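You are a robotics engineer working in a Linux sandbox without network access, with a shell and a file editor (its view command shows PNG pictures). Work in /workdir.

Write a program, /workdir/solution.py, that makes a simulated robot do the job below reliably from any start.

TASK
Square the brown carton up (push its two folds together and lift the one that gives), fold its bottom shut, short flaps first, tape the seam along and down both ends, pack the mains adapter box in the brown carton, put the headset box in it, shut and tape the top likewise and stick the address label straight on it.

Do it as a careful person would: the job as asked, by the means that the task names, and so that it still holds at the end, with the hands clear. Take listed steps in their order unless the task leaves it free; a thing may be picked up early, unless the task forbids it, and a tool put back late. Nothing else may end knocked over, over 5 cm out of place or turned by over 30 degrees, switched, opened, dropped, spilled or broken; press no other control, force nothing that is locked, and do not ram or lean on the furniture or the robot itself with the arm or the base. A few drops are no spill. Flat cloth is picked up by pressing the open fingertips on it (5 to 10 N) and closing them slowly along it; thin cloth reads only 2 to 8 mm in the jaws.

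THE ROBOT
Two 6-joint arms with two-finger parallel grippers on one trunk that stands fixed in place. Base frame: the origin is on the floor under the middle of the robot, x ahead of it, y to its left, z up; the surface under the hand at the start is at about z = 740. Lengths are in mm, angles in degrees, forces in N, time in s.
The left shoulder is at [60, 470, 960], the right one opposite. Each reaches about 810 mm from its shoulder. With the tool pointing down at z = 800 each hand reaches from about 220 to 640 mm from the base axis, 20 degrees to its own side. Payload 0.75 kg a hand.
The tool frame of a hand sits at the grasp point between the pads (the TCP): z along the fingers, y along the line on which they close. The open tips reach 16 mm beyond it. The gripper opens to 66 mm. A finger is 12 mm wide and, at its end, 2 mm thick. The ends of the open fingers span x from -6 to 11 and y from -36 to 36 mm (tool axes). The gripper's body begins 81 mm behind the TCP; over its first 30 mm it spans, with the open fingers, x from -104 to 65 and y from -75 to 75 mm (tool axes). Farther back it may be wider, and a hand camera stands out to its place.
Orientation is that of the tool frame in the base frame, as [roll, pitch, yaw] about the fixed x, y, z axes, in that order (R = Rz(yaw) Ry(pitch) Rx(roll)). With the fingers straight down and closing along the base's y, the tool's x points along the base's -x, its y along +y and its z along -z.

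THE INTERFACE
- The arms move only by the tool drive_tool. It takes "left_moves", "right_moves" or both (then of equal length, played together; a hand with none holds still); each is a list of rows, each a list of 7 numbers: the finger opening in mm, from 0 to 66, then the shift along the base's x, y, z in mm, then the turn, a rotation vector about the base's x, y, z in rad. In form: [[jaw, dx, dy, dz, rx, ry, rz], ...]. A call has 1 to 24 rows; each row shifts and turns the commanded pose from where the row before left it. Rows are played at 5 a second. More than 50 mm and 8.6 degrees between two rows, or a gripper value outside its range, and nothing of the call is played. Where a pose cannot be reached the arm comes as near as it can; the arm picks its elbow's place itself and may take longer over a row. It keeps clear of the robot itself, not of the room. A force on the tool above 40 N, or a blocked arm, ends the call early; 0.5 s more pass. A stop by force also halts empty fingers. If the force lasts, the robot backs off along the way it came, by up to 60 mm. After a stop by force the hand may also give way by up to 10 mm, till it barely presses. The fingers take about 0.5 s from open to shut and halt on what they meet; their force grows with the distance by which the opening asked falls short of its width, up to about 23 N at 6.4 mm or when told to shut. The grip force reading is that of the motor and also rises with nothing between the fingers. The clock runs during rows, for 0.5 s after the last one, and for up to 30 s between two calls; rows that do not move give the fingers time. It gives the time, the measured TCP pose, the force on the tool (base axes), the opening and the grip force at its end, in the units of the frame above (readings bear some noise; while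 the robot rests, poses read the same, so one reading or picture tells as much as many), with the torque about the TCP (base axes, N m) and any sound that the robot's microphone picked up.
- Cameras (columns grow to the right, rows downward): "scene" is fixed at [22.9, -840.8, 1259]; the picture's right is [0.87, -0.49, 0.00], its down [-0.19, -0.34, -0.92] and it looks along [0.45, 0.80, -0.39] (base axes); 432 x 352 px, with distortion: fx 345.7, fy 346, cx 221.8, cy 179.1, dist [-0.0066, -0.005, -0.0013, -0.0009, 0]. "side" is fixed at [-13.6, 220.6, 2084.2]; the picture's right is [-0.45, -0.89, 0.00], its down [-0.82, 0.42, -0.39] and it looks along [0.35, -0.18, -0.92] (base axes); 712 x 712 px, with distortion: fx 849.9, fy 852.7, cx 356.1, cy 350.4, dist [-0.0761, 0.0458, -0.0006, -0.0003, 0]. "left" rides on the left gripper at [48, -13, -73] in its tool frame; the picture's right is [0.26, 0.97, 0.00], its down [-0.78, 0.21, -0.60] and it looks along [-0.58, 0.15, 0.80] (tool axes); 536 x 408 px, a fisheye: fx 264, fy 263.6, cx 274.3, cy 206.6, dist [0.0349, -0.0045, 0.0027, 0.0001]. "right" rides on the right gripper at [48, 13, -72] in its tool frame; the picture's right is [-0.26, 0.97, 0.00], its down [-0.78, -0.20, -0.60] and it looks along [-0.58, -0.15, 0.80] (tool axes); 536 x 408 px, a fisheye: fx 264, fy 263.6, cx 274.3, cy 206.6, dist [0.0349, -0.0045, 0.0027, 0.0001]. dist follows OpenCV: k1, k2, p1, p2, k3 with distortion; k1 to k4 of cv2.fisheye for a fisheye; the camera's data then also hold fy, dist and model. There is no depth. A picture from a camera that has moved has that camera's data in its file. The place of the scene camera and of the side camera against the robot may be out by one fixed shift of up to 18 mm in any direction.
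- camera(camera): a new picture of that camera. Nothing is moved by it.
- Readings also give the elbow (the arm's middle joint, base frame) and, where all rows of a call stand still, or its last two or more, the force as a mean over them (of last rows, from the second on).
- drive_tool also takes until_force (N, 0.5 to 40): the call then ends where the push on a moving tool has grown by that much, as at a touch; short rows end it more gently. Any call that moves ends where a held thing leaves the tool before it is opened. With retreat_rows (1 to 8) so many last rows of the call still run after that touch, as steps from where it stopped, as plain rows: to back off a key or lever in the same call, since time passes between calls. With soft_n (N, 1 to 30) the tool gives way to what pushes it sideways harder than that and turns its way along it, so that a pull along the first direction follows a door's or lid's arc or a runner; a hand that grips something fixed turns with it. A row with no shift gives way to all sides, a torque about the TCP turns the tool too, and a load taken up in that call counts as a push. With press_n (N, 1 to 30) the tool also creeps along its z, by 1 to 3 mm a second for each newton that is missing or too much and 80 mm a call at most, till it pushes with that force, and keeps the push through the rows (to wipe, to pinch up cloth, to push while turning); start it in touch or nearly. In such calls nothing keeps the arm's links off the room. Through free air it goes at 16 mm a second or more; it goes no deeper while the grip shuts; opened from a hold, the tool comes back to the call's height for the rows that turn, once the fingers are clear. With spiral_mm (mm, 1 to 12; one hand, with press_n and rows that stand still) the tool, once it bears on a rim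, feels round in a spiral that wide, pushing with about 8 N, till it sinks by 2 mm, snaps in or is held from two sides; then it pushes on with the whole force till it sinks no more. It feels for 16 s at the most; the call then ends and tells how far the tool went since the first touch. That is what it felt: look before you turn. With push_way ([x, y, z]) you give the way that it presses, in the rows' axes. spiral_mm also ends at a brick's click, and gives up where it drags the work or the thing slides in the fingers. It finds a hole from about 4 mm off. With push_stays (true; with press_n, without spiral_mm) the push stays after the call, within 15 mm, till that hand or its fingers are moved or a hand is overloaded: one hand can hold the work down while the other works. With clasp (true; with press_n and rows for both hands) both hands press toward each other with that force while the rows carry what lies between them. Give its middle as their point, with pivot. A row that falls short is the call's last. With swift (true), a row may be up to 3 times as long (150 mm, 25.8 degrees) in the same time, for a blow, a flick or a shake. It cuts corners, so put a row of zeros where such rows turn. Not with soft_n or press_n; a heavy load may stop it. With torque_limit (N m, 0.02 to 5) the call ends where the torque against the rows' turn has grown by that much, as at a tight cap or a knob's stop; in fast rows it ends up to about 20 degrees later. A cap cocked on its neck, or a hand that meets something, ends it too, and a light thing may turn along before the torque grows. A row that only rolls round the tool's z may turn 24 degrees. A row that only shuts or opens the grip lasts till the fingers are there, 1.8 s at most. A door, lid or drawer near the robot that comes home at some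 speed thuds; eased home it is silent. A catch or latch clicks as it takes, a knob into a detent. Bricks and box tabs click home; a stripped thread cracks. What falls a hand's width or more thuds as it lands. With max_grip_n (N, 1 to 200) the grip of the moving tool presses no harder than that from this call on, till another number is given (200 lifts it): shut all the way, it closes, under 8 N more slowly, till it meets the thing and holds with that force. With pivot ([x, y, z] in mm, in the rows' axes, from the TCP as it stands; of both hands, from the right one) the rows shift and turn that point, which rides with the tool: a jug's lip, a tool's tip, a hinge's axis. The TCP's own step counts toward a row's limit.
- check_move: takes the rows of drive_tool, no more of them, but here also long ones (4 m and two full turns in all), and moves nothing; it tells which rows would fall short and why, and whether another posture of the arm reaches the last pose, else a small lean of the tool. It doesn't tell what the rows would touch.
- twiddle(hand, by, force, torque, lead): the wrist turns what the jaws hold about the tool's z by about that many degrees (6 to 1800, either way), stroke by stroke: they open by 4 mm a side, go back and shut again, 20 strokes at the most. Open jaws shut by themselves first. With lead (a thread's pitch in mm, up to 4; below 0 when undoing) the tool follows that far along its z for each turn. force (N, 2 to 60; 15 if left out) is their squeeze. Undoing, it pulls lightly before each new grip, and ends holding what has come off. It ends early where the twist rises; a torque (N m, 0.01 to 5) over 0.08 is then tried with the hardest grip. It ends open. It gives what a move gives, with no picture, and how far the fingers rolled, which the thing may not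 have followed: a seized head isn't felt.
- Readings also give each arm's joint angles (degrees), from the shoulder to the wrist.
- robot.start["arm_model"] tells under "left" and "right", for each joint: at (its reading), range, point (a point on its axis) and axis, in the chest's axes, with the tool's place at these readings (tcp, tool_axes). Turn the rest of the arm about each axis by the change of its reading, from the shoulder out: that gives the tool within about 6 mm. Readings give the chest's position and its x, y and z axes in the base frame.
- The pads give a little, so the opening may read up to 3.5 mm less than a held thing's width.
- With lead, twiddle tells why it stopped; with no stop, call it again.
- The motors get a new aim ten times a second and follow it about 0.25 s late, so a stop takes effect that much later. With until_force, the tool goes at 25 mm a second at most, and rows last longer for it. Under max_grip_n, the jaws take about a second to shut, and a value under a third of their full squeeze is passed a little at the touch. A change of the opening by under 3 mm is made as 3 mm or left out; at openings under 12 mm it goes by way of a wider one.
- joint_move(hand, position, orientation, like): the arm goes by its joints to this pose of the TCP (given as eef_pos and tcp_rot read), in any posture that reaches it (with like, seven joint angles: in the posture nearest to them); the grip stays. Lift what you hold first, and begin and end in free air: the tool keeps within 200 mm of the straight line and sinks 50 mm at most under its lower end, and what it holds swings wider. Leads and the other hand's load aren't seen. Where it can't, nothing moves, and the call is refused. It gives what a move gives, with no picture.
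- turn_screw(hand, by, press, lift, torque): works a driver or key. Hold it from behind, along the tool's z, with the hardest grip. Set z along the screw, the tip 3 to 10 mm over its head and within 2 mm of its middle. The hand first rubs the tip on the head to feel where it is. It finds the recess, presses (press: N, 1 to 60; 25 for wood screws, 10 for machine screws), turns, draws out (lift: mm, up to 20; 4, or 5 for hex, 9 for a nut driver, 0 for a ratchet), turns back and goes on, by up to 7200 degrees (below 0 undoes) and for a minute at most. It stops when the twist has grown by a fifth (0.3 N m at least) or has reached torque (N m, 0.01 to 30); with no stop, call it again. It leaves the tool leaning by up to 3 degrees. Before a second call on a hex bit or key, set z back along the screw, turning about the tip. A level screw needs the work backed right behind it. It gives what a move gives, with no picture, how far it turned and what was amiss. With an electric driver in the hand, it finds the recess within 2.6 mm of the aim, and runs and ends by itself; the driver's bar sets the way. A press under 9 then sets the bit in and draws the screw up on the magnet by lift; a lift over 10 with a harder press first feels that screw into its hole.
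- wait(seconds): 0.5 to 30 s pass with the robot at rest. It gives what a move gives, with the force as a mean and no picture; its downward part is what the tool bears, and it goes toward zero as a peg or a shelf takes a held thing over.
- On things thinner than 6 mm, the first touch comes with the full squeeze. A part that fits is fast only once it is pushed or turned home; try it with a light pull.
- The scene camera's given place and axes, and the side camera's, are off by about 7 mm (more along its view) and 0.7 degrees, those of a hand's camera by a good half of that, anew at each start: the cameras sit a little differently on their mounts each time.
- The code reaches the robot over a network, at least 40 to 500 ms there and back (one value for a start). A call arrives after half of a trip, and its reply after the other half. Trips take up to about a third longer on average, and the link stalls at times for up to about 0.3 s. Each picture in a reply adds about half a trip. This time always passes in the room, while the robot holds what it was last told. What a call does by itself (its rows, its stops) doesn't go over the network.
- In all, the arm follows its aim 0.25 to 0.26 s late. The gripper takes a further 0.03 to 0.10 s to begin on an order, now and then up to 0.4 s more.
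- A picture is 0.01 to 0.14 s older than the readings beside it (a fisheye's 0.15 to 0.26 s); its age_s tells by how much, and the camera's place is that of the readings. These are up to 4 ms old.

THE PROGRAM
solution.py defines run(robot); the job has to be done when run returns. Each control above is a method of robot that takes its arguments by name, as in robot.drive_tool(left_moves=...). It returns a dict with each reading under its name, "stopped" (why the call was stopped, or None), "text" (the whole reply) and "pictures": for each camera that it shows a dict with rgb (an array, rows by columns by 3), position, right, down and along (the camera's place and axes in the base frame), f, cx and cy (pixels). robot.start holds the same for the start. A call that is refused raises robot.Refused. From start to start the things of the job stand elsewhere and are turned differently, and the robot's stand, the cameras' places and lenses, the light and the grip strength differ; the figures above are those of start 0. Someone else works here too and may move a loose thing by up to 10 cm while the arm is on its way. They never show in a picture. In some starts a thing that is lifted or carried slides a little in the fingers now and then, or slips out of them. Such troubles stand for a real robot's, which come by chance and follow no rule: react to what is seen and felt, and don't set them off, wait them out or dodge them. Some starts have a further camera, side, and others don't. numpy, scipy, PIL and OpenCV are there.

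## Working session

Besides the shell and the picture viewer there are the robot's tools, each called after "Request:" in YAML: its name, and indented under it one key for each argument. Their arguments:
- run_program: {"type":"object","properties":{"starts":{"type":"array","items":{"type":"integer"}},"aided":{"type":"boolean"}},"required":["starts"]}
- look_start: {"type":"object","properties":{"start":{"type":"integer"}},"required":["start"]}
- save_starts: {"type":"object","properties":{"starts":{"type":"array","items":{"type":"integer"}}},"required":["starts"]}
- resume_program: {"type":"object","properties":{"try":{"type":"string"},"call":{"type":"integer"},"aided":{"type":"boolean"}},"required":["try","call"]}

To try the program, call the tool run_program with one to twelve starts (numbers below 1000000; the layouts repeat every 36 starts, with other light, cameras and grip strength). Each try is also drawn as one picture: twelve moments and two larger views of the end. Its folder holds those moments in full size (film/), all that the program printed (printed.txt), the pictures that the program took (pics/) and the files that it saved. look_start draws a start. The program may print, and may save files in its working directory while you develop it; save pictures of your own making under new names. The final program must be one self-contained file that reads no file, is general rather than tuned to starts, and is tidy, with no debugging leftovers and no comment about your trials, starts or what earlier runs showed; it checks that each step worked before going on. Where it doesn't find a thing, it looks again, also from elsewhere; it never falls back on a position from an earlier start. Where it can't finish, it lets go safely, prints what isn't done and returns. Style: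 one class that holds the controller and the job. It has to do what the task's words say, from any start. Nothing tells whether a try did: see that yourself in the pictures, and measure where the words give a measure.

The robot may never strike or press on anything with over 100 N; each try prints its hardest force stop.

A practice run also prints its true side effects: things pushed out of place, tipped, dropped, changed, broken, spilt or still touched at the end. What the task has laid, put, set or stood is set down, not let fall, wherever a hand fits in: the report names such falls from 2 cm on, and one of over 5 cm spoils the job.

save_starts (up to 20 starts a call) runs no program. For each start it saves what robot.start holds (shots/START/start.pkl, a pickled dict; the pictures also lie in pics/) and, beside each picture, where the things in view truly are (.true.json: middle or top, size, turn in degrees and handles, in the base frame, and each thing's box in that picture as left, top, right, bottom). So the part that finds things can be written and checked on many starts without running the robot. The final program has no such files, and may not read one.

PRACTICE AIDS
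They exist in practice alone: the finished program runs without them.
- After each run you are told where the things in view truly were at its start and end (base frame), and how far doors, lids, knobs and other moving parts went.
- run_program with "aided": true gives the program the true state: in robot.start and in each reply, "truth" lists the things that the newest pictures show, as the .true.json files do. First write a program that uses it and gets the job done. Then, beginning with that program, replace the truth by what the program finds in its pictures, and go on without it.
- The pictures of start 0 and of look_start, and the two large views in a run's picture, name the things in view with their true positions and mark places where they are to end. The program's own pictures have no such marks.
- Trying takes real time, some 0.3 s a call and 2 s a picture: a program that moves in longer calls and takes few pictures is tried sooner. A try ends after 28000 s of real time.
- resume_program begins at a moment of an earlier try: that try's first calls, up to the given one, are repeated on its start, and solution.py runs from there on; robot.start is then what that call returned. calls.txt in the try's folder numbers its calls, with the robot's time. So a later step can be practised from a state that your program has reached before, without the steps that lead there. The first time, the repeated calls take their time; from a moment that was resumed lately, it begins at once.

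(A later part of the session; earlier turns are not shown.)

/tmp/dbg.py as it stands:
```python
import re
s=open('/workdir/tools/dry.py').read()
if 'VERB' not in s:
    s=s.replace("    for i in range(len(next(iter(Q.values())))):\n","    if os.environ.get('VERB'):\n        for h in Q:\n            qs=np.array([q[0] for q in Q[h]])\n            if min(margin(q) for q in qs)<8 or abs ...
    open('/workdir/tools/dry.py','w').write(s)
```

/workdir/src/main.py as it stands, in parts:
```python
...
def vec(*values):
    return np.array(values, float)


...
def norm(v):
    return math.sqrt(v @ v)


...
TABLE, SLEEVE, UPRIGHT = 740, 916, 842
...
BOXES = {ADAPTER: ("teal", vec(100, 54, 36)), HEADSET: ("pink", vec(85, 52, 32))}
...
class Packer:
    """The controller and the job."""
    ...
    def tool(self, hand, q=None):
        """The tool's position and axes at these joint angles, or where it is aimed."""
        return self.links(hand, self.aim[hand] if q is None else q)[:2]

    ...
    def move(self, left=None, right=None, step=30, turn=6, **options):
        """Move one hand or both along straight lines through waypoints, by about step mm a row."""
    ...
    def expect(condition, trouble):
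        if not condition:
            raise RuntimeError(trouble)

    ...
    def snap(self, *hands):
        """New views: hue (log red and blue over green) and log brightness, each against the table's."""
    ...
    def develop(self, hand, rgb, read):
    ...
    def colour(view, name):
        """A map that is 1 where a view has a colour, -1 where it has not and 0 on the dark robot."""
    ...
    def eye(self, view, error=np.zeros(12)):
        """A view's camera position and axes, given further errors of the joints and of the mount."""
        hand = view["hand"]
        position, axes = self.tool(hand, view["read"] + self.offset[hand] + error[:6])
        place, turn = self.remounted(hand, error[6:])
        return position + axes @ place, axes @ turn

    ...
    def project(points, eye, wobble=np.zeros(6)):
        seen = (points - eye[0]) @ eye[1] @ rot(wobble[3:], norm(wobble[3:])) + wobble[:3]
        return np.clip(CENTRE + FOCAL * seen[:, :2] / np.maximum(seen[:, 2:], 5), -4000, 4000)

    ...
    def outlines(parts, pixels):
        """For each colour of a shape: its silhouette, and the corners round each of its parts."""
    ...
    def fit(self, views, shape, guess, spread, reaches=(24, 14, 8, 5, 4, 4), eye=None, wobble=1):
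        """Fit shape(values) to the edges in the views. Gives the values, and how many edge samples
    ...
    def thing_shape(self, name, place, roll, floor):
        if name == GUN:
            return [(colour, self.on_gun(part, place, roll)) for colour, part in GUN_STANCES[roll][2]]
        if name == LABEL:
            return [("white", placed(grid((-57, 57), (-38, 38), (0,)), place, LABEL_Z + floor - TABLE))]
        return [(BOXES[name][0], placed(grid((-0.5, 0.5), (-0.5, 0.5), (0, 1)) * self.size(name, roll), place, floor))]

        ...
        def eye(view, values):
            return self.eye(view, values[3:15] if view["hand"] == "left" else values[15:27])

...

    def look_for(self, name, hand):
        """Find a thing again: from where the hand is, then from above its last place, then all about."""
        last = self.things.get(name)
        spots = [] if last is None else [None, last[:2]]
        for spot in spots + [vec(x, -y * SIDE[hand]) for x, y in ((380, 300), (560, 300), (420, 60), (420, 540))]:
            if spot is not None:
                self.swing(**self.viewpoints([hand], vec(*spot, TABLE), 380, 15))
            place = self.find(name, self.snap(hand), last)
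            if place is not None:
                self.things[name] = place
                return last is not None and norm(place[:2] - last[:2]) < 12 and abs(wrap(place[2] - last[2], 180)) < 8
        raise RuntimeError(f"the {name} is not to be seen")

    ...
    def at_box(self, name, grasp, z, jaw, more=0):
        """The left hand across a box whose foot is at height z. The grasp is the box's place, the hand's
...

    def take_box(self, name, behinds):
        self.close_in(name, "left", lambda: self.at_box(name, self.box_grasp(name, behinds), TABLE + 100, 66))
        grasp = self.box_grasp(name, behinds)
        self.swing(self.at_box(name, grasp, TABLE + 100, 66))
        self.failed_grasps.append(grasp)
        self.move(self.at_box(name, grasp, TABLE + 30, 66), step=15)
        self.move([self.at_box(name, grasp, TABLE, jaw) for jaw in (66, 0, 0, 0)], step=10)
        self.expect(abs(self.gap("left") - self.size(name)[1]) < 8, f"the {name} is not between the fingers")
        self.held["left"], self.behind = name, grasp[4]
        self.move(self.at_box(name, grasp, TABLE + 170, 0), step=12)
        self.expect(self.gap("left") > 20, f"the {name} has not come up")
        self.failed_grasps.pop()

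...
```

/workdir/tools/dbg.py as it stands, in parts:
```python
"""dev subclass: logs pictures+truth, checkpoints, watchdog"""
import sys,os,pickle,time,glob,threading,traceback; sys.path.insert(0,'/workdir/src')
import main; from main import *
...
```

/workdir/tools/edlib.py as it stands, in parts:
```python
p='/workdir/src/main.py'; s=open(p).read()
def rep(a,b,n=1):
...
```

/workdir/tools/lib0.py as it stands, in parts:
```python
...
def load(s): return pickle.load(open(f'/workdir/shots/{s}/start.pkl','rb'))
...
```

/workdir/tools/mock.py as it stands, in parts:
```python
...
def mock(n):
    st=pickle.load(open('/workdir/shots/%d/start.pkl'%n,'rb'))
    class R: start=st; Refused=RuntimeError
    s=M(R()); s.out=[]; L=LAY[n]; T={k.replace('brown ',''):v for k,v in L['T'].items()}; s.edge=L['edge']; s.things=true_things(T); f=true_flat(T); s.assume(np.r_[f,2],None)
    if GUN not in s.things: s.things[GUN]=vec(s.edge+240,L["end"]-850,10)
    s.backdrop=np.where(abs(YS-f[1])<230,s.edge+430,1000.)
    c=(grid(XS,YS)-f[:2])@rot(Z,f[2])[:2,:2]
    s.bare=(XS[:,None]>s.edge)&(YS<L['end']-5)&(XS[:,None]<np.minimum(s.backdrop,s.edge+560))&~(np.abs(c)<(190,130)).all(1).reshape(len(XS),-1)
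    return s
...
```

```bash
cd /workdir && cp src/main_104.py solution.py; for s in 299 288 248 274 296 293; do echo "== $s"; grep -E "was off|FAIL" runs/106_start$s/log.txt | sed 's/  */ /g' | cut -c1-270; done
```

```text
== 299
 65 head g[482. 165. 46. 0. 0.] (61, 1.0) | z70 ac0.3 al0.0 yaw-0.0 lag-0.3 (70, 1.0) | z42 ac0.5 al-0.1 yaw-0.2 lag-1.2 (83, 1.0) | low lag-0.3 z0.5 | was off by ac-0.7 yaw0.0 tilt0 gap50 lag-0.3
 94 head g[599. 262. 85. 0. -26.] (57, 0.93) | z70 ac0.1 al-0.5 yaw0.0 lag0.0 (61, 0.92) | z42 ac0.6 al-0.3 yaw0.2 lag0.7 (74, 1.0) | low lag-0.2 z-0.0 | was off by ac0.0 yaw0.0 tilt0 gap50 lag-0.2
 128 main g[370. 190. -94. 0. 21.] (58, 1.0) | z70 ac-0.2 al0.1 yaw0.1 lag0.1 (67, 0.99) | z42 ac0.3 al0.2 yaw0.2 lag-0.2 (80, 1.0) | low lag0.1 z2.0 | was off by ac0.0 yaw0.0 tilt0 gap53 lag0.4
 162 head g[599. 261. 85. 0. -26.] (56, 0.93) | z70 ac-0.2 al-0.0 yaw-0.0 lag0.4 (62, 0.97) | z42 ac0.5 al-0.1 yaw0.0 lag0.7 (75, 0.99) | low lag-1.4 z4.0 | was off by ac-0.9 yaw0.0 tilt0 gap50 lag-1.4
== 288
 54 main g[306. 114. -89. 0. 0.] (58, 0.97) | z70 ac0.2 al0.9 yaw-0.3 lag-0.2 (71, 0.99) | z42 ac0.7 al0.7 yaw-0.1 lag-1.2 (87, 1.0) | low lag2.0 z1.3 | was off by ac3.0 yaw0.0 tilt0 gap52 lag2.3
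 80 head g[402. 240. -27. 0. -26.] (61, 1.0) | z70 ac0.1 al-0.6 yaw-0.0 lag-1.3 (68, 1.0) | z42 ac0.1 al-0.6 yaw0.1 lag-1.6 (78, 1.0) | low lag-1.5 z1.2 | was off by ac-0.9 yaw0.0 tilt0 gap50 lag-1.5
 103 main g[300. 302. -2. 0. 21.] (73, 1.0) | z70 ac-0.8 al0.5 yaw-0.1 lag0.4 (80, 1.0) | z42 ac0.4 al-0.0 yaw0.0 lag-0.7 (87, 1.0) | low lag-0.4 z-0.5 | was off by ac-1.0 yaw0.0 tilt0 gap52 lag-1.4
 127 head g[404. 241. -27. 0. -26.] (61, 1.0) | z70 ac-0.6 al-0.4 yaw0.2 lag3.0 (68, 1.0) | z42 ac0.4 al-0.8 yaw0.3 lag0.7 (78, 1.0) | low lag0.5 z1.6 | was off by ac0.0 yaw0.0 tilt0 gap50 lag0.4
== 248
 66 head g[403. 182. -37. 0. 24.] (11, 0.22) | z70 ac-0.2 al0.5 yaw-0.2 lag-0.3 (11, 0.18) | z42 ac-0.8 al-4.2 yaw-0.4 lag0.8 (11, 0.15) | low lag0.8 z0.0 | was off by ac0.0 yaw0.0 tilt0 gap50 lag1.8
 92 head g[459. 357. 85. 0. -26.] (64, 1.0) | z70 ac0.1 al0.2 yaw0.1 lag-1.3 (63, 1.0) | z42 ac0.2 al0.1 yaw0.0 lag0.0 (65, 1.0) | low lag-0.7 z0.1 | was off by ac0.0 yaw-1.0 tilt0 gap50 lag-0.7
 118 main g[359. 310. -33. 0. 21.] (61, 0.97) | z70 ac-0.5 al-0.5 yaw-0.0 lag2.6 (68, 0.94) | z42 ac-0.4 al-0.4 yaw0.1 lag0.6 (79, 0.96) | low lag1.0 z0.1 | was off by ac0.0 yaw0.0 tilt0 gap52 lag1.2
 143 head g[457. 357. 85. 0. -26.] (64, 1.0) | z70 ac-0.7 al-0.1 yaw0.0 lag-0.3 (63, 0.98) | z42 ac-0.5 al-0.3 yaw0.0 lag-0.7 (68, 0.99) | low lag-0.1 z-0.6 | was off by ac0.0 yaw0.0 tilt0 gap50 lag-0.5
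== 274
 65 main g[350. 105. -27. 0. 0.] (60, 0.98) | z70 ac-0.2 al0.9 yaw-0.0 lag0.8 (73, 0.99) | z42 ac-0.0 al0.7 yaw-0.1 lag-2.0 (86, 1.0) | low lag-1.1 z1.4 | was off by ac-2.2 yaw0.0 tilt0 gap52 lag-1.3
 94 head g[ 463. -25. -113. 18. 0.] (47, 0.77) | z70 ac-3.0 al-0.0 yaw-0.2 lag-1.2 (60, 0.76) | z42 none (31, 0.41) | low lag-10.5 z-27.4 | was off by ac-41.9 yaw0.0 tilt0 gap0 lag-8.3
 94 FAIL make room RuntimeError('miss') [('clear_the_way', 1582), ('park', 1567), ('expect', 372)] call 64
 144 head g[ 492. -39. -113. 18. 0.] (25, 0.93) | z70 none (47, 0.68) | z42 none (54, 0.75) | low lag-0.4 z1.9 | was off by ac-2.2 yaw0.0 tilt8 gap53 lag-2.2
 174 head g[542. 198. 63. 0. -26.] (56, 0.98) | z70 ac-0.1 al0.2 yaw-0.0 lag0.8 (61, 0.98) | z42 ac0.8 al-0.1 yaw-0.2 lag0.3 (66, 1.0) | low lag0.1 z0.6 | was off by ac0.0 yaw0.0 tilt0 gap50 lag-0.6
 200 main g[440. 221. -3. 0. 21.] (70, 1.0) | z70 ac-0.4 al-0.1 yaw0.0 lag-1.4 (78, 1.0) | z42 ac-0.0 al0.1 yaw0.0 lag-1.5 (87, 1.0) | low lag-2.2 z1.4 | was off by ac-2.0 yaw1.0 tilt0 gap52 lag-1.9
 226 head g[541. 198. 63. 0. -26.] (56, 1.0) | z70 ac0.5 al0.1 yaw0.0 lag-0.3 (61, 0.97) | z42 ac0.1 al0.4 yaw0.1 lag0.9 (64, 1.0) | low lag1.2 z-0.4 | was off by ac1.3 yaw0.0 tilt0 gap50 lag1.0
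== 296
 56 main g[258. 133. -75. 0. 0.] (60, 0.94) | z70 ac-0.0 al0.4 yaw0.2 lag1.3 (72, 0.92) | z42 ac0.3 al-0.2 yaw0.3 lag0.5 (21, 0.25) | low lag0.7 z0.1 | was off by ac1.2 yaw1.0 tilt0 gap52 lag1.1
 85 head g[455. 126. 28. 0. -26.] (66, 0.99) | z70 ac0.3 al0.1 yaw0.0 lag0.5 (73, 0.99) | z42 ac0.3 al0.2 yaw0.1 lag1.0 (83, 0.99) | low lag-0.9 z1.7 | was off by ac0.0 yaw-1.0 tilt0 gap50 lag-0.5
 114 main g[261. 300. -69. 0. 21.] (59, 0.95) | z70 ac0.3 al0.3 yaw0.1 lag-0.9 (64, 0.97) | z42 ac0.7 al-0.5 yaw0.0 lag-1.1 (68, 0.96) | low lag-1.1 z-0.8 | was off by ac0.0 yaw0.0 tilt0 gap52 lag-0.8
 142 head g[456. 125. 29. 0. -26.] (68, 1.0) | z70 ac0.3 al-0.3 yaw0.0 lag-0.6 (75, 1.0) | z42 ac0.5 al-0.1 yaw0.1 lag-1.6 (83, 0.99) | low lag0.6 z-0.6 | was off by ac0.0 yaw0.0 tilt0 gap50 lag-0.4
== 293
 71 main g[ 255. 130. -131. 0. 0.] (50, 0.91) | z70 ac0.7 al-0.3 yaw-0.4 lag-0.2 (11, 0.2) | z42 ac0.3 al-1.6 yaw-0.5 lag1.2 (14, 0.19) | low lag0.5 z0.5 | was off by ac1.4 yaw0.0 tilt0 gap52 lag0.9
 105 head g[273. 254. -2. 0. -26.] (68, 1.0) | z70 ac-0.2 al0.3 yaw-0.0 lag-0.7 (75, 1.0) | z42 ac0.1 al0.6 yaw0.1 lag-1.0 (84, 1.0) | low lag-0.6 z1.1 | was off by ac-1.0 yaw-1.0 tilt0 gap50 lag-0.3
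 137 main g[338. 342. -47. 0. 21.] (66, 0.97) | z70 ac0.8 al-0.1 yaw0.1 lag0.4 (68, 0.99) | z42 ac0.7 al0.0 yaw0.0 lag0.1 (77, 0.99) | low lag-0.5 z0.4 | was off by ac0.0 yaw-1.0 tilt0 gap52 lag-0.9
 169 head g[272. 254. -2. 0. -26.] (68, 1.0) | z70 none (4, 0.07) | z42 none (0, 0.0) | low lag-0.8 z0.5 | was off by ac0.0 yaw0.0 tilt0 gap0 lag-0.4
 169 FAIL again RuntimeError('miss') [('expect', 372)] call 108
 206 head g[236. 204. -1. 0. -26.] (53, 0.98) | z70 ac0.3 al0.3 yaw0.1 lag-0.7 (63, 0.95) | z42 ac0.4 al1.0 yaw0.3 lag-0.0 (13, 0.17) | low lag0.0 z0.2 | was off by ac0.0 yaw0.0 tilt0 gap50 lag0.7
```

```bash
cd /workdir && cat > /tmp/cl.py <<'E'
import sys,glob,pickle; sys.path.insert(0,'/workdir/src')
from main import *
np.set_printoptions(precision=1,suppress=True,linewidth=200)
class R: pass
ims=[]
for st in (299,288,248,274,296,293):
    d=f'/workdir/runs/106_start{st}'; r=R(); r.start=pickle.load(open(d+'/start.pkl','rb')); p=Packer(r)
    vs=[pickle.load(open(f,'rb')) for f in sorted(glob.glob(d+'/v*.pkl'))]
    own=[i for i,v in enumerate(vs) if v['by'] and 'look_for' not in str(v['by']) and 'survey' not in str(v['by'])]
    for k in range(0,len(own),4):
        v=vs[own[k+1]]; p.__dict__.update(v['state']); rgb=cv2.imdecode(v['rgb'],1)
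        view=p.develop('left',rgb,v['read']); tip=p.eye(view)[0]
        name=min(BOXES,key=lambda n:norm(p.things[n][:2]-(p.tool('left',v['read']+p.offset['left'])[0])[:2]))
        shape=lambda pl:p.thing_shape(name,pl,0,TABLE)
        place,agree,share=p.fit([view],shape,p.things[name],vec(20,20,12))
        parts=shape(p.things[name]); mask=p.outlines(parts,p.project(parts[0][1],p.eye(view)))[parts[0][0]][0]>0
        lv=p.colour(view,parts[0][0])[mask]
        print(st,'%3.0f'%v['t'],name[:4],'shift',place-p.things[name],agree,'%.2f'%share,'cover %.2f pos %.2f neg %.2f'%(lv.mean(),(lv>0).mean(),(lv<0).mean()))
        if share<0.9:
            flat=cv2.remap(rgb,*p.lens['left'],cv2.INTER_LINEAR); cs,_=cv2.findContours(mask.astype(np.uint8),0,2); cv2.drawContours(flat,cs,-1,(255,255,0),1)
            cv2.putText(flat,'%d t%.0f'%(st,v['t']),(130,60),0,0.7,(255,0,0),2); ims.append(flat[20:400,120:600])
while len(ims)%3: ims.append(ims[0]*0)
cv2.imwrite('/workdir/view/close.png',np.vstack([np.hstack(ims[i:i+3]) for i in range(0,len(ims),3)])[...,::-1])
E
python3 /tmp/cl.py
```

```text
299  58 head shift [-0.4  0.2 -0.2] 83 1.00 cover 0.89 pos 0.95 neg 0.05
299  87 head shift [-0.6 -0.3  0.2] 74 1.00 cover 0.85 pos 0.88 neg 0.02
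299 121 main shift [ 0.3 -0.2  0.2] 80 1.00 cover 0.84 pos 0.92 neg 0.03
299 155 head shift [-0.5 -0.1  0. ] 75 0.99 cover 0.85 pos 0.89 neg 0.03
288  48 main shift [ 0.7 -0.7 -0.1] 87 1.00 cover 0.79 pos 0.87 neg 0.03
288  74 head shift [-0.5  0.4  0.1] 78 1.00 cover 0.81 pos 0.84 neg 0.03
288  98 main shift [-0.   0.4  0. ] 87 1.00 cover 0.94 pos 0.97 neg 0.03
288 121 head shift [-0.5  0.7  0.3] 78 1.00 cover 0.80 pos 0.85 neg 0.04
248  61 head shift [-3.8  1.8 -0.4] 54 0.76 cover 0.80 pos 0.90 neg 0.10
248  87 head shift [-0.2  0.2  0. ] 65 1.00 cover 0.84 pos 0.89 neg 0.04
248 112 main shift [-0.5 -0.2  0.1] 79 0.96 cover 0.92 pos 0.96 neg 0.04
248 138 head shift [ 0.5 -0.3  0. ] 68 0.99 cover 0.83 pos 0.88 neg 0.04
274  59 main shift [ 0.6 -0.3 -0.1] 86 1.00 cover 0.81 pos 0.88 neg 0.06
274  88 head shift [-6.   0.8  1. ] 48 0.58 cover 0.72 pos 0.85 neg 0.13
274 137 head shift [ 5.1 -2.2 -0.3] 43 0.53 cover 0.75 pos 0.87 neg 0.11
274 168 head shift [-0.8  0.2 -0.2] 66 1.00 cover 0.75 pos 0.81 neg 0.05
274 194 main shift [ 0.1 -0.1  0. ] 87 1.00 cover 0.88 pos 0.94 neg 0.06
274 221 head shift [0.1 0.4 0.1] 64 1.00 cover 0.74 pos 0.80 neg 0.06
296  50 main shift [0.3 0.3 0.3] 77 0.85 cover 0.84 pos 0.92 neg 0.08
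296  79 head shift [-0.   0.4  0.1] 83 0.99 cover 0.87 pos 0.91 neg 0.04
296 108 main shift [0.4 0.7 0. ] 68 0.96 cover 0.92 pos 0.96 neg 0.04
296 135 head shift [-0.4  0.4  0.1] 83 0.99 cover 0.89 pos 0.93 neg 0.04
293  64 main shift [ 1.   0.7 -0.5] 57 0.67 cover 0.70 pos 0.83 neg 0.09
293  98 head shift [0.6 0.1 0.1] 84 1.00 cover 0.88 pos 0.93 neg 0.04
293 129 main shift [0.6 0.5 0. ] 77 0.99 cover 0.94 pos 0.97 neg 0.03
293 161 head shift [0. 0. 0.] 0 0.00 cover -0.91 pos 0.02 neg 0.93
293 198 head shift [1.1 0.4 0.3] 71 0.90 cover 0.86 pos 0.91 neg 0.04
```

View /workdir/view/close.png

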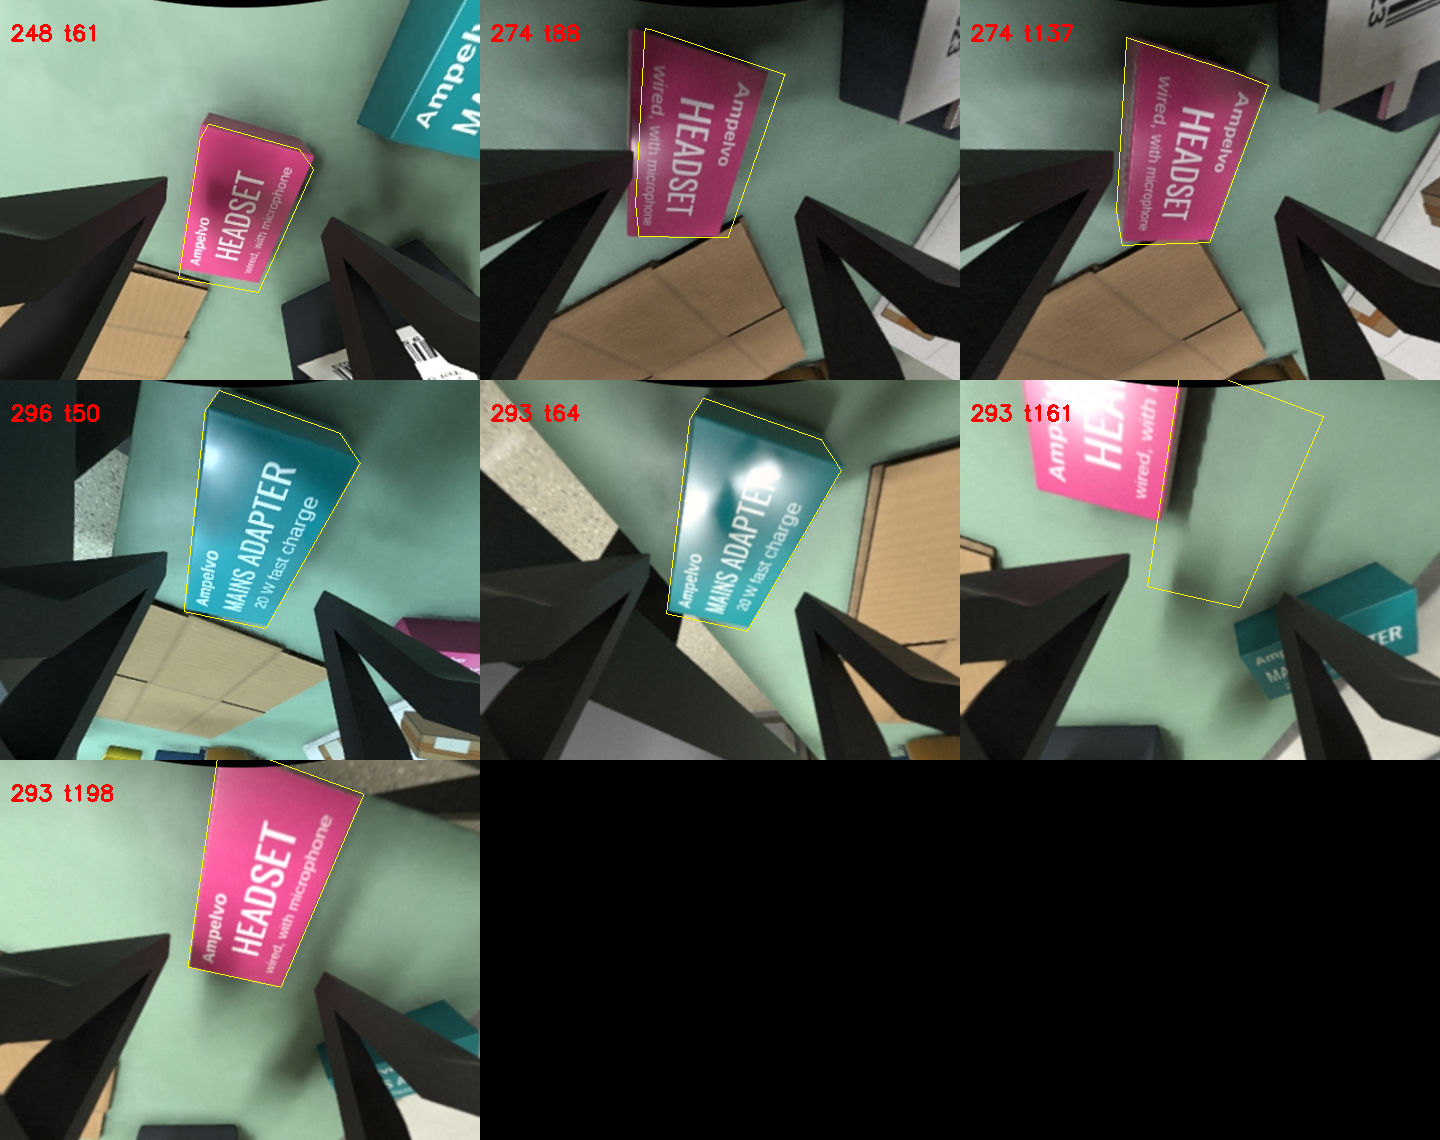

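```bash
cd /workdir && python3 - <<'E'
s=open('src/main_104.py').read()
old='''    def take_box(self, name, behinds):
'''
new='''    def is_under_hand(self, name):
        """Whether a look from just above shows a box's colour where the box is thought to be."""
        view, shape = self.snap("left")[0], self.thing_shape(name, self.things[name], self.rolled[name], TABLE)
        colour, corners = shape[0]
        mask = self.outlines(shape, self.project(corners, self.eye(view)))[colour][0]
        return np.mean(self.colour(view, colour)[mask > 0] < 0) < 0.3

    def take_box(self, name, behinds):
'''
assert s.count(old)==1; s=s.replace(old,new)
old='''        self.move(self.at_box(name, grasp, TABLE + 30, 66), step=15)
'''
new=old+'''        self.expect(self.is_under_hand(name), f"the {name} is no longer under the hand")
'''
assert s.count(old)==1; s=s.replace(old,new)
open('src/main.py','w').write(s); open('src/main_107.py','w').write(s)
E
diff src/main_104.py src/main_107.py; awk 'length>120' src/main_107.py | wc -l; grep -n "take_box" src/main_107.py
cat > /tmp/cl2.py <<'E'
import sys,glob,pickle; sys.path.insert(0,'/workdir/src')
from main import *
class R: pass
for st in (299,288,248,274,296,293):
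    d=f'/workdir/runs/106_start{st}'; r=R(); r.start=pickle.load(open(d+'/start.pkl','rb')); p=Packer(r)
    vs=[pickle.load(open(f,'rb')) for f in sorted(glob.glob(d+'/v*.pkl'))]
    own=[i for i,v in enumerate(vs) if v['by'] and 'look_for' not in str(v['by']) and 'survey' not in str(v['by'])]
    out=[]
    for k in range(0,len(own),4):
        t=''
        for j in (1,2):
            v=vs[own[k+j]]; p.__dict__.update(v['state']); p.snap=lambda h:[p.develop('left',cv2.imdecode(v['rgb'],1),v['read'])]
            name=min(BOXES,key=lambda n:norm(p.things[n][:2]-(p.tool('left',v['read']+p.offset['left'])[0])[:2]))
            t+='Y' if p.is_under_hand(name) else 'n'
        out.append(t)
    print(st,out)
E
python3 /tmp/cl2.py && cp src/main_107.py solution.py
```

```text
1389a1390,1396
>     def is_under_hand(self, name):
>         """Whether a look from just above shows a box's colour where the box is thought to be."""
>         view, shape = self.snap("left")[0], self.thing_shape(name, self.things[name], self.rolled[name], TABLE)
>         colour, corners = shape[0]
>         mask = self.outlines(shape, self.project(corners, self.eye(view)))[colour][0]
>         return np.mean(self.colour(view, colour)[mask > 0] < 0) < 0.3
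> 
1395a1403
>         self.expect(self.is_under_hand(name), f"the {name} is no longer under the hand")
0
1397:    def take_box(self, name, behinds):
1575:            self.take_box(name, (0, -12, 12, -24, 24))
1695:            self.take_box(name, [BEHIND[name]])
299 ['YY', 'YY', 'YY', 'YY']
288 ['YY', 'YY', 'YY', 'YY']
248 ['YY', 'YY', 'YY', 'YY']
274 ['YY', 'YY', 'YY', 'YY', 'YY', 'YY']
296 ['YY', 'YY', 'YY', 'YY']
293 ['YY', 'YY', 'YY', 'nn', 'YY']
```

Request:
run_program:
  starts: [327,331,333,339,343,344,346,347,349,357,358,359]
  aided: false

```text
start 327: the program ran to its end; ended at 788 s after 415 calls; force stops 0; side effects: none; picture: runs/107_start327/film.png
truly, at the start (base frame, mm): brown carton middle [470.0, -78.0, 742.0], turned -99.0 degrees; mains adapter box middle [380.0, 133.0, 758.0], turned 77.0 degrees; brown carton inside top [426.0, -71.0, 818.0], turned -99.0 degrees; headset box middle [471.0, 111.0, 756.0], turned -105.0 degrees; address label middle [622.0, 145.0, 815.0], turned -128.0 degrees; brown carton front bottom flap middle [382.0, -65.0, 742.0], turned to 0.0 degrees (shut 90.0, open 0.0); brown carton left bottom flap middle [391.0, -31.0, 748.0], turned to 0.0 degrees (shut 90.0, open 0.0); brown carton back bottom flap middle [360.0, -213.0, 751.0], turned to 0.0 degrees (shut 90.0, open 0.0); brown carton right bottom flap middle [358.0, -248.0, 744.0], turned to -0.0 degrees (shut 90.0, open 0.0); brown carton left wall middle [475.0, -43.0, 748.0], turned to 2.0 degrees (shut 90.0, open 0.0); brown carton back wall middle [448.0, -226.0, 751.0], turned to 178.0 degrees (shut 90.0, open 0.0); label feeder middle [642.0, 129.0, 777.0], turned -128.0 degrees; brown carton left top flap middle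 [559.0, -56.0, 748.0], turned to 0.0 degrees (shut 90.0, open 0.0); brown carton front top flap middle [558.0, -91.0, 742.0], turned to 0.0 degrees (shut 90.0, open 0.0); brown carton back top flap middle [536.0, -240.0, 751.0], turned to 0.0 degrees (shut 90.0, open 0.0)
truly, at the end (base frame, mm): brown carton middle [466.0, -47.0, 792.0], turned -41.0 degrees; mains adapter box middle [452.0, -130.0, 765.0], turned -43.0 degrees; brown carton inside top [415.0, -104.0, 748.0], turned -41.0 degrees; headset box middle [372.0, -62.0, 763.0], turned -42.0 degrees; address label middle [398.0, -124.0, 845.0], turned -131.0 degrees; brown carton back top flap middle [385.0, -129.0, 843.0], turned to 90.2 degrees (shut 90.0, open 0.0); brown carton back wall middle [360.0, -158.0, 792.0], turned to 87.8 degrees (shut 90.0, open 0.0); brown carton right top flap middle [469.0, -150.0, 839.0], turned to 89.9 degrees (shut 90.0, open 0.0); brown carton left top flap middle [357.0, -55.0, 839.0], turned to 89.9 degrees (shut 90.0, open 0.0); brown carton front top flap middle [441.0, -75.0, 843.0], turned to 90.2 degrees (shut 90.0, open 0.0); brown carton right wall middle [497.0, -176.0, 792.0], turned to 92.2 degrees (shut 90.0, open 0.0); brown carton back bottom flap middle [385.0, -129.0, 742.0], turned to 90.0 degrees (shut 90.0, open 0.0); brown carton left wall middle [329.0, -28.0, 792.0], turned to 92.2 degrees (shut 90.0, open 0.0); brown carton left bottom flap middle [357.0, -55.0, 745.0], turned to 89.7 degrees (shut 90.0, open 0.0); brown carton front bottom flap middle [441.0, -75.0, 742.0], turned to 90.0 degrees (shut 90.0, open 0.0)
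truly, parts that move: brown carton front bottom flap turns from 90 (shut) to 0 (open) degrees: 0 at the start, -11.7 to 90.3 on the way, 90 at the end; brown carton left bottom flap turns from 90 (shut) to 0 (open) degrees: 0 at the start, -0.1 to 105.1 on the way, 89.7 at the end; brown carton back bottom flap turns from 90 (shut) to 0 (open) degrees: 0 at the start, 0 to 90.3 on the way, 90 at the end; brown carton right bottom flap turns from 90 (shut) to 0 (open) degrees: -0 at the start, -0 to 102.5 on the way, 89.7 at the end; brown carton left wall turns from 90 (shut) to 0 (open) degrees: 2 at the start, 2 to 135 on the way, 92.2 at the end; brown carton back wall turns from 90 (shut) to 0 (open) degrees: 178 at the start, 45 to 178 on the way, 87.8 at the end; brown carton left top flap turns from 90 (shut) to 0 (open) degrees: 0 at the start, 0 to 105.5 on the way, 89.9 at the end; brown carton front top flap turns from 90 (shut) to 0 (open) degrees: 0 at the start, -9.8 to 90.3 on the way, 90.2 at the end
The job is done.

start 331: the program ran to its end; ended at 1011 s after 416 calls; force stops 0; side effects: none; picture: runs/107_start331/film.png
truly, at the start (base frame, mm): brown carton middle [414.0, -141.0, 742.0], turned -81.0 degrees; mains adapter box middle [332.0, 82.0, 758.0], turned -77.0 degrees; brown carton inside top [370.0, -148.0, 818.0], turned -81.0 degrees; headset box middle [430.0, 125.0, 756.0], turned 1.0 degrees; address label middle [555.0, 114.0, 815.0], turned -121.0 degrees; brown carton front bottom flap middle [326.0, -155.0, 742.0], turned to 0.0 degrees (shut 90.0, open 0.0); brown carton left bottom flap middle [325.0, -120.0, 748.0], turned to 0.0 degrees (shut 90.0, open 0.0); brown carton left wall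 middle [409.0, -107.0, 748.0], turned to 2.0 degrees (shut 90.0, open 0.0); brown carton back bottom flap middle [350.0, -303.0, 751.0], turned to 0.0 degrees (shut 90.0, open 0.0); brown carton back wall middle [438.0, -289.0, 751.0], turned to 178.0 degrees (shut 90.0, open 0.0); brown carton front top flap middle [502.0, -127.0, 742.0], turned to 0.0 degrees (shut 90.0, open 0.0); brown carton right bottom flap middle [359.0, -337.0, 744.0], turned to -0.0 degrees (shut 90.0, open 0.0); brown carton left top flap middle [492.0, -93.0, 748.0], turned to 0.0 degrees (shut 90.0, open 0.0); brown carton right wall middle [443.0, -324.0, 744.0], turned to 2.0 degrees (shut 90.0, open 0.0); brown carton back top flap middle [525.0, -275.0, 751.0], turned to 0.0 degrees (shut 90.0, open 0.0); brown carton right top flap middle [527.0, -311.0, 744.0], turned to -0.0 degrees (shut 90.0, open 0.0)
truly, at the end (base frame, mm): brown carton middle [424.0, -37.0, 792.0], turned -41.0 degrees; brown carton inside top [373.0, -95.0, 748.0], turned -41.0 degrees; headset box middle [327.0, -54.0, 763.0], turned -39.0 degrees; address label middle [346.0, -114.0, 845.0], turned -131.0 degrees; brown carton back top flap middle [345.0, -121.0, 843.0], turned to 90.2 degrees (shut 90.0, open 0.0); brown carton right top flap middle [428.0, -141.0, 839.0], turned to 89.9 degrees (shut 90.0, open 0.0); brown carton back wall middle [320.0, -150.0, 792.0], turned to 88.3 degrees (shut 90.0, open 0.0); brown carton front top flap middle [399.0, -66.0, 843.0], turned to 90.2 degrees (shut 90.0, open 0.0); brown carton left top flap middle [315.0, -46.0, 839.0], turned to 89.9 degrees (shut 90.0, open 0.0); brown carton right wall middle [456.0, -167.0, 792.0], turned to 91.7 degrees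 (shut 90.0, open 0.0); brown carton back bottom flap middle [345.0, -121.0, 742.0], turned to 90.0 degrees (shut 90.0, open 0.0); brown carton left wall middle [287.0, -21.0, 792.0], turned to 91.7 degrees (shut 90.0, open 0.0); brown carton left bottom flap middle [315.0, -46.0, 745.0], turned to 89.7 degrees (shut 90.0, open 0.0); brown carton front bottom flap middle [399.0, -66.0, 742.0], turned to 90.0 degrees (shut 90.0, open 0.0); label feeder middle [577.0, 101.0, 777.0], turned -121.0 degrees
truly, parts that move: brown carton front bottom flap turns from 90 (shut) to 0 (open) degrees: 0 at the start, -10.6 to 90.3 on the way, 90 at the end; brown carton left bottom flap turns from 90 (shut) to 0 (open) degrees: 0 at the start, -0.2 to 102.6 on the way, 89.7 at the end; brown carton left wall turns from 90 (shut) to 0 (open) degrees: 2 at the start, 2 to 135 on the way, 91.7 at the end; brown carton back bottom flap turns from 90 (shut) to 0 (open) degrees: 0 at the start, -0.7 to 90.3 on the way, 90 at the end; brown carton back wall turns from 90 (shut) to 0 (open) degrees: 178 at the start, 45 to 178 on the way, 88.3 at the end; brown carton front top flap turns from 90 (shut) to 0 (open) degrees: 0 at the start, -10.2 to 90.3 on the way, 90.2 at the end; brown carton right bottom flap turns from 90 (shut) to 0 (open) degrees: -0 at the start, -0.2 to 104.6 on the way, 89.7 at the end; brown carton left top flap turns from 90 (shut) to 0 (open) degrees: 0 at the start, -0.1 to 108.3 on the way, 89.9 at the end
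The job is done.

start 333: the program ran to its end; ended at 913 s after 442 calls; force stops 0; side effects: none; picture: runs/107_start333/film.png
truly, at the start (base frame, mm): brown carton middle [492.0, -193.0, 742.0], turned -80.0 degrees; mains adapter box middle [487.0, 9.0, 758.0], turned 175.0 degrees; brown carton inside top [448.0, -201.0, 818.0], turned -80.0 degrees; headset box middle [435.0, 109.0, 756.0], turned -176.0 degrees; address label middle [578.0, 130.0, 815.0], turned -78.0 degrees; brown carton left bottom flap middle [402.0, -173.0, 748.0], turned to 0.0 degrees (shut 90.0, open 0.0); brown carton front bottom flap middle [404.0, -208.0, 742.0], turned to 0.0 degrees (shut 90.0, open 0.0); brown carton left wall middle [486.0, -159.0, 748.0], turned to 2.0 degrees (shut 90.0, open 0.0); brown carton back bottom flap middle [429.0, -356.0, 751.0], turned to 0.0 degrees (shut 90.0, open 0.0); brown carton back wall middle [517.0, -341.0, 751.0], turned to 178.0 degrees (shut 90.0, open 0.0); brown carton right bottom flap middle [439.0, -390.0, 744.0], turned to -0.0 degrees (shut 90.0, open 0.0); brown carton left top flap middle [570.0, -145.0, 748.0], turned to 0.0 degrees (shut 90.0, open 0.0); brown carton front top flap middle [580.0, -179.0, 742.0], turned to 0.0 degrees (shut 90.0, open 0.0); brown carton right wall middle [523.0, -376.0, 744.0], turned to 2.0 degrees (shut 90.0, open 0.0); label feeder middle [604.0, 135.0, 777.0], turned -78.0 degrees; brown carton back top flap middle [604.0, -327.0, 751.0], turned to 0.0 degrees (shut 90.0, open 0.0)
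truly, at the end (base frame, mm): brown carton middle [460.0, -57.0, 792.0], turned -44.0 degrees; mains adapter box middle [443.0, -148.0, 765.0], turned 134.0 degrees; brown carton inside top [407.0, -113.0, 748.0], turned -44.0 degrees; headset box middle [362.0, -70.0, 763.0], turned -41.0 degrees; address label middle [391.0, -140.0, 845.0], turned -134.0 degrees; brown carton back top flap middle [378.0, -139.0, 843.0], turned to 90.2 degrees (shut 90.0, open 0.0); brown carton back wall middle [352.0, -167.0, 792.0], turned to 89.2 degrees (shut 90.0, open 0.0); brown carton right top flap middle [460.0, -163.0, 839.0], turned to 89.9 degrees (shut 90.0, open 0.0); brown carton left top flap middle [352.0, -62.0, 839.0], turned to 89.9 degrees (shut 90.0, open 0.0); brown carton front top flap middle [433.0, -85.0, 843.0], turned to 90.2 degrees (shut 90.0, open 0.0); brown carton right wall middle [487.0, -189.0, 792.0], turned to 90.8 degrees (shut 90.0, open 0.0); brown carton back bottom flap middle [378.0, -139.0, 742.0], turned to 90.0 degrees (shut 90.0, open 0.0); brown carton left wall middle [325.0, -35.0, 792.0], turned to 90.8 degrees (shut 90.0, open 0.0); brown carton left bottom flap middle [352.0, -62.0, 745.0], turned to 89.7 degrees (shut 90.0, open 0.0); brown carton front bottom flap middle [433.0, -85.0, 742.0], turned to 90.0 degrees (shut 90.0, open 0.0); label feeder middle [604.0, 135.0, 777.0], turned -78.0 degrees
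truly, parts that move: brown carton left bottom flap turns from 90 (shut) to 0 (open) degrees: 0 at the start, -0.3 to 101.8 on the way, 89.7 at the end; brown carton front bottom flap turns from 90 (shut) to 0 (open) degrees: 0 at the start, -13.2 to 90.3 on the way, 90 at the end; brown carton left wall turns from 90 (shut) to 0 (open) degrees: 2 at the start, 2 to 135 on the way, 90.8 at the end; brown carton back bottom flap turns from 90 (shut) to 0 (open) degrees: 0 at the start, 0 to 90.3 on the way, 90 at the end; brown carton back wall turns from 90 (shut) to 0 (open) degrees: 178 at the start, 45 to 178 on the way, 89.2 at the end; brown carton right bottom flap turns from 90 (shut) to 0 (open) degrees: -0 at the start, -0 to 106.2 on the way, 89.7 at the end; brown carton left top flap turns from 90 (shut) to 0 (open) degrees: 0 at the start, 0 to 108.1 on the way, 89.9 at the end; brown carton front top flap turns from 90 (shut) to 0 (open) degrees: 0 at the start, -10.5 to 90.3 on the way, 90.2 at the end
The job is done.

start 339: the program ran to its end; ended at 1119 s after 554 calls; force stops 0; side effects: none; picture: runs/107_start339/film.png
truly, at the start (base frame, mm): brown carton middle [351.0, -134.0, 742.0], turned -69.0 degrees; mains adapter box middle [376.0, 217.0, 758.0], turned -15.0 degrees; brown carton inside top [309.0, -150.0, 818.0], turned -69.0 degrees; headset box middle [350.0, 107.0, 756.0], turned -146.0 degrees; address label middle [551.0, 114.0, 815.0], turned -60.0 degrees; brown carton left bottom flap middle [259.0, -131.0, 748.0], turned to 0.0 degrees (shut 90.0, open 0.0); brown carton left wall middle [339.0, -101.0, 748.0], turned to 2.0 degrees (shut 90.0, open 0.0); brown carton front bottom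 flap middle [268.0, -165.0, 742.0], turned to 0.0 degrees (shut 90.0, open 0.0); brown carton left top flap middle [418.0, -71.0, 748.0], turned to 0.0 degrees (shut 90.0, open 0.0); brown carton front top flap middle [434.0, -102.0, 742.0], turned to 0.0 degrees (shut 90.0, open 0.0); brown carton back bottom flap middle [321.0, -305.0, 751.0], turned to 0.0 degrees (shut 90.0, open 0.0); label feeder middle [573.0, 127.0, 777.0], turned -60.0 degrees; brown carton back wall middle [404.0, -274.0, 751.0], turned to 178.0 degrees (shut 90.0, open 0.0); brown carton back top flap middle [487.0, -242.0, 751.0], turned to 0.0 degrees (shut 90.0, open 0.0)
truly, at the end (base frame, mm): brown carton middle [432.0, -133.0, 792.0], turned -43.0 degrees; mains adapter box middle [412.0, -218.0, 765.0], turned 137.0 degrees; brown carton inside top [380.0, -189.0, 748.0], turned -43.0 degrees; headset box middle [334.0, -141.0, 763.0], turned 139.0 degrees; address label middle [361.0, -210.0, 845.0], turned -133.0 degrees; brown carton back top flap middle [351.0, -214.0, 843.0], turned to 90.2 degrees (shut 90.0, open 0.0); brown carton right top flap middle [433.0, -236.0, 839.0], turned to 89.9 degrees (shut 90.0, open 0.0); brown carton left top flap middle [324.0, -138.0, 839.0], turned to 89.9 degrees (shut 90.0, open 0.0); brown carton back wall middle [325.0, -242.0, 792.0], turned to 88.2 degrees (shut 90.0, open 0.0); brown carton front top flap middle [407.0, -161.0, 843.0], turned to 90.2 degrees (shut 90.0, open 0.0); brown carton right wall middle [461.0, -263.0, 792.0], turned to 91.8 degrees (shut 90.0, open 0.0); brown carton left wall middle [296.0, -111.0, 792.0], turned to 91.8 degrees (shut 90.0, open 0.0); brown carton back bottom flap middle [351.0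, -214.0, 742.0], turned to 90.0 degrees (shut 90.0, open 0.0); brown carton left bottom flap middle [324.0, -138.0, 745.0], turned to 89.7 degrees (shut 90.0, open 0.0); brown carton front bottom flap middle [407.0, -161.0, 742.0], turned to 90.0 degrees (shut 90.0, open 0.0); blue tape gun middle [521.0, -494.0, 769.0], turned 20.0 degrees
truly, parts that move: brown carton left bottom flap turns from 90 (shut) to 0 (open) degrees: 0 at the start, 0 to 102.2 on the way, 89.7 at the end; brown carton left wall turns from 90 (shut) to 0 (open) degrees: 2 at the start, 2 to 135 on the way, 91.8 at the end; brown carton front bottom flap turns from 90 (shut) to 0 (open) degrees: 0 at the start, -14.8 to 90.3 on the way, 90 at the end; brown carton left top flap turns from 90 (shut) to 0 (open) degrees: 0 at the start, -0.1 to 106 on the way, 89.9 at the end; brown carton front top flap turns from 90 (shut) to 0 (open) degrees: 0 at the start, -10.3 to 90.3 on the way, 90.2 at the end; brown carton back bottom flap turns from 90 (shut) to 0 (open) degrees: 0 at the start, -0.4 to 90.3 on the way, 90 at the end; brown carton back wall turns from 90 (shut) to 0 (open) degrees: 178 at the start, 45 to 178 on the way, 88.2 at the end; brown carton back top flap turns from 90 (shut) to 0 (open) degrees: 0 at the start, -21.2 to 90.3 on the way, 90.2 at the end
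Could not make room: a move was cut short (stopped in row 6 (left hand): the held thing left the tool; the commanded pose is now the measured one).
Could not pack the mains adapter box: the mains adapter box is no longer under the hand.
Could not shut and tape the top: a move was cut short (stopped in row 6 (right hand): the held thing left the tool; the commanded pose is now the measured one).
Could not shut and tape the top: a move was cut short (stopped in row 14 (right hand): the held thing left the tool; the commanded pose is now the measured one).
The job is done.

start 343: the program ran to its end; ended at 836 s after 425 calls; force stops 0; side effects: none; picture: runs/107_start343/film.png
truly, at the start (base frame, mm): brown carton middle [366.0, -126.0, 742.0], turned -68.0 degrees; mains adapter box middle [405.0, 94.0, 758.0], turned -174.0 degrees; brown carton inside top [325.0, -143.0, 818.0], turned -68.0 degrees; headset box middle [366.0, 239.0, 756.0], turned 146.0 degrees; address label middle [599.0, 155.0, 815.0], turned -129.0 degrees; brown carton left wall middle [353.0, -94.0, 748.0], turned to 2.0 degrees (shut 90.0, open 0.0); brown carton left bottom flap middle [274.0, -125.0, 748.0], turned to 0.0 degrees (shut 90.0, open 0.0); brown carton front bottom flap middle [284.0, -159.0, 742.0], turned to 0.0 degrees (shut 90.0, open 0.0); brown carton left top flap middle [432.0, -62.0, 748.0], turned to 0.0 degrees (shut 90.0, open 0.0); brown carton front top flap middle [449.0, -93.0, 742.0], turned to 0.0 degrees (shut 90.0, open 0.0); brown carton back wall middle [422.0, -266.0, 751.0], turned to 178.0 degrees (shut 90.0, open 0.0); brown carton back bottom flap middle [339.0, -298.0, 751.0], turned to 0.0 degrees (shut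 90.0, open 0.0); brown carton back top flap middle [504.0, -233.0, 751.0], turned to 0.0 degrees (shut 90.0, open 0.0); brown carton right wall middle [435.0, -298.0, 744.0], turned to 2.0 degrees (shut 90.0, open 0.0); brown carton right bottom flap middle [356.0, -330.0, 744.0], turned to -0.0 degrees (shut 90.0, open 0.0); label feeder middle [620.0, 139.0, 777.0], turned -129.0 degrees
truly, at the end (base frame, mm): brown carton middle [434.0, -36.0, 792.0], turned -42.0 degrees; mains adapter box middle [415.0, -121.0, 765.0], turned 136.0 degrees; brown carton inside top [383.0, -93.0, 748.0], turned -42.0 degrees; headset box middle [334.0, -49.0, 763.0], turned 141.0 degrees; address label middle [361.0, -114.0, 845.0], turned -132.0 degrees; brown carton back top flap middle [353.0, -118.0, 843.0], turned to 90.2 degrees (shut 90.0, open 0.0); brown carton right top flap middle [436.0, -139.0, 839.0], turned to 89.9 degrees (shut 90.0, open 0.0); brown carton back wall middle [327.0, -146.0, 792.0], turned to 88.0 degrees (shut 90.0, open 0.0); brown carton front top flap middle [409.0, -64.0, 843.0], turned to 90.2 degrees (shut 90.0, open 0.0); brown carton right wall middle [463.0, -166.0, 792.0], turned to 92.0 degrees (shut 90.0, open 0.0); brown carton left top flap middle [325.0, -42.0, 839.0], turned to 89.9 degrees (shut 90.0, open 0.0); brown carton back bottom flap middle [353.0, -118.0, 742.0], turned to 90.0 degrees (shut 90.0, open 0.0); brown carton left wall middle [298.0, -16.0, 792.0], turned to 92.0 degrees (shut 90.0, open 0.0); blue tape gun middle [481.0, -455.0, 769.0], turned -9.0 degrees; brown carton left bottom flap middle [325.0, -42.0, 745.0], turned to 89.7 degrees (shut 90.0, open 0.0); brown carton front bottom flap middle [409.0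, -64.0, 742.0], turned to 90.0 degrees (shut 90.0, open 0.0)
truly, parts that move: brown carton left wall turns from 90 (shut) to 0 (open) degrees: 2 at the start, 2 to 130.1 on the way, 92 at the end; brown carton left bottom flap turns from 90 (shut) to 0 (open) degrees: 0 at the start, -0.2 to 102.2 on the way, 89.7 at the end; brown carton front bottom flap turns from 90 (shut) to 0 (open) degrees: 0 at the start, -8.1 to 90.3 on the way, 90 at the end; brown carton left top flap turns from 90 (shut) to 0 (open) degrees: 0 at the start, 0 to 104.2 on the way, 89.9 at the end; brown carton front top flap turns from 90 (shut) to 0 (open) degrees: 0 at the start, -10.8 to 90.3 on the way, 90.2 at the end; brown carton back wall turns from 90 (shut) to 0 (open) degrees: 178 at the start, 49.9 to 178 on the way, 88 at the end; brown carton back bottom flap turns from 90 (shut) to 0 (open) degrees: 0 at the start, -1.2 to 90.3 on the way, 90 at the end; brown carton back top flap turns from 90 (shut) to 0 (open) degrees: 0 at the start, -22.1 to 90.3 on the way, 90.2 at the end
Could not make room: the mains adapter box is no longer under the hand.
The job is done.

start 344: the program ran to its end; ended at 679 s after 422 calls; force stops 0; side effects: mains adapter box was let fall 5 cm into its place; picture: runs/107_start344/film.png
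truly, at the start (base frame, mm): brown carton middle [362.0, -131.0, 742.0], turned -86.0 degrees; mains adapter box middle [243.0, 174.0, 758.0], turned 81.0 degrees; brown carton inside top [318.0, -134.0, 818.0], turned -86.0 degrees; headset box middle [343.0, 129.0, 756.0], turned -30.0 degrees; address label middle [538.0, 139.0, 815.0], turned -72.0 degrees; brown carton back wall middle [373.0, -280.0, 751.0], turned to 178.0 degrees (shut 90.0, open 0.0); brown carton left wall middle [360.0, -96.0, 748.0], turned to 2.0 degrees (shut 90.0, open 0.0); brown carton back top flap middle [462.0, -274.0, 751.0], turned to 0.0 degrees (shut 90.0, open 0.0); brown carton back bottom flap middle [285.0, -287.0, 751.0], turned to 0.0 degrees (shut 90.0, open 0.0); brown carton front top flap middle [451.0, -124.0, 742.0], turned to 0.0 degrees (shut 90.0, open 0.0); brown carton front bottom flap middle [274.0, -137.0, 742.0], turned to 0.0 degrees (shut 90.0, open 0.0); brown carton left top flap middle [445.0, -89.0, 748.0], turned to 0.0 degrees (shut 90.0, open 0.0); brown carton left bottom flap middle [275.0, -102.0, 748.0], turned to 0.0 degrees (shut 90.0, open 0.0); label feeder middle [563.0, 147.0, 777.0], turned -72.0 degrees; blue tape gun middle [463.0, -501.0, 769.0], turned 15.0 degrees; leaflet middle [728.0, -162.0, 873.0], turned -86.0 degrees
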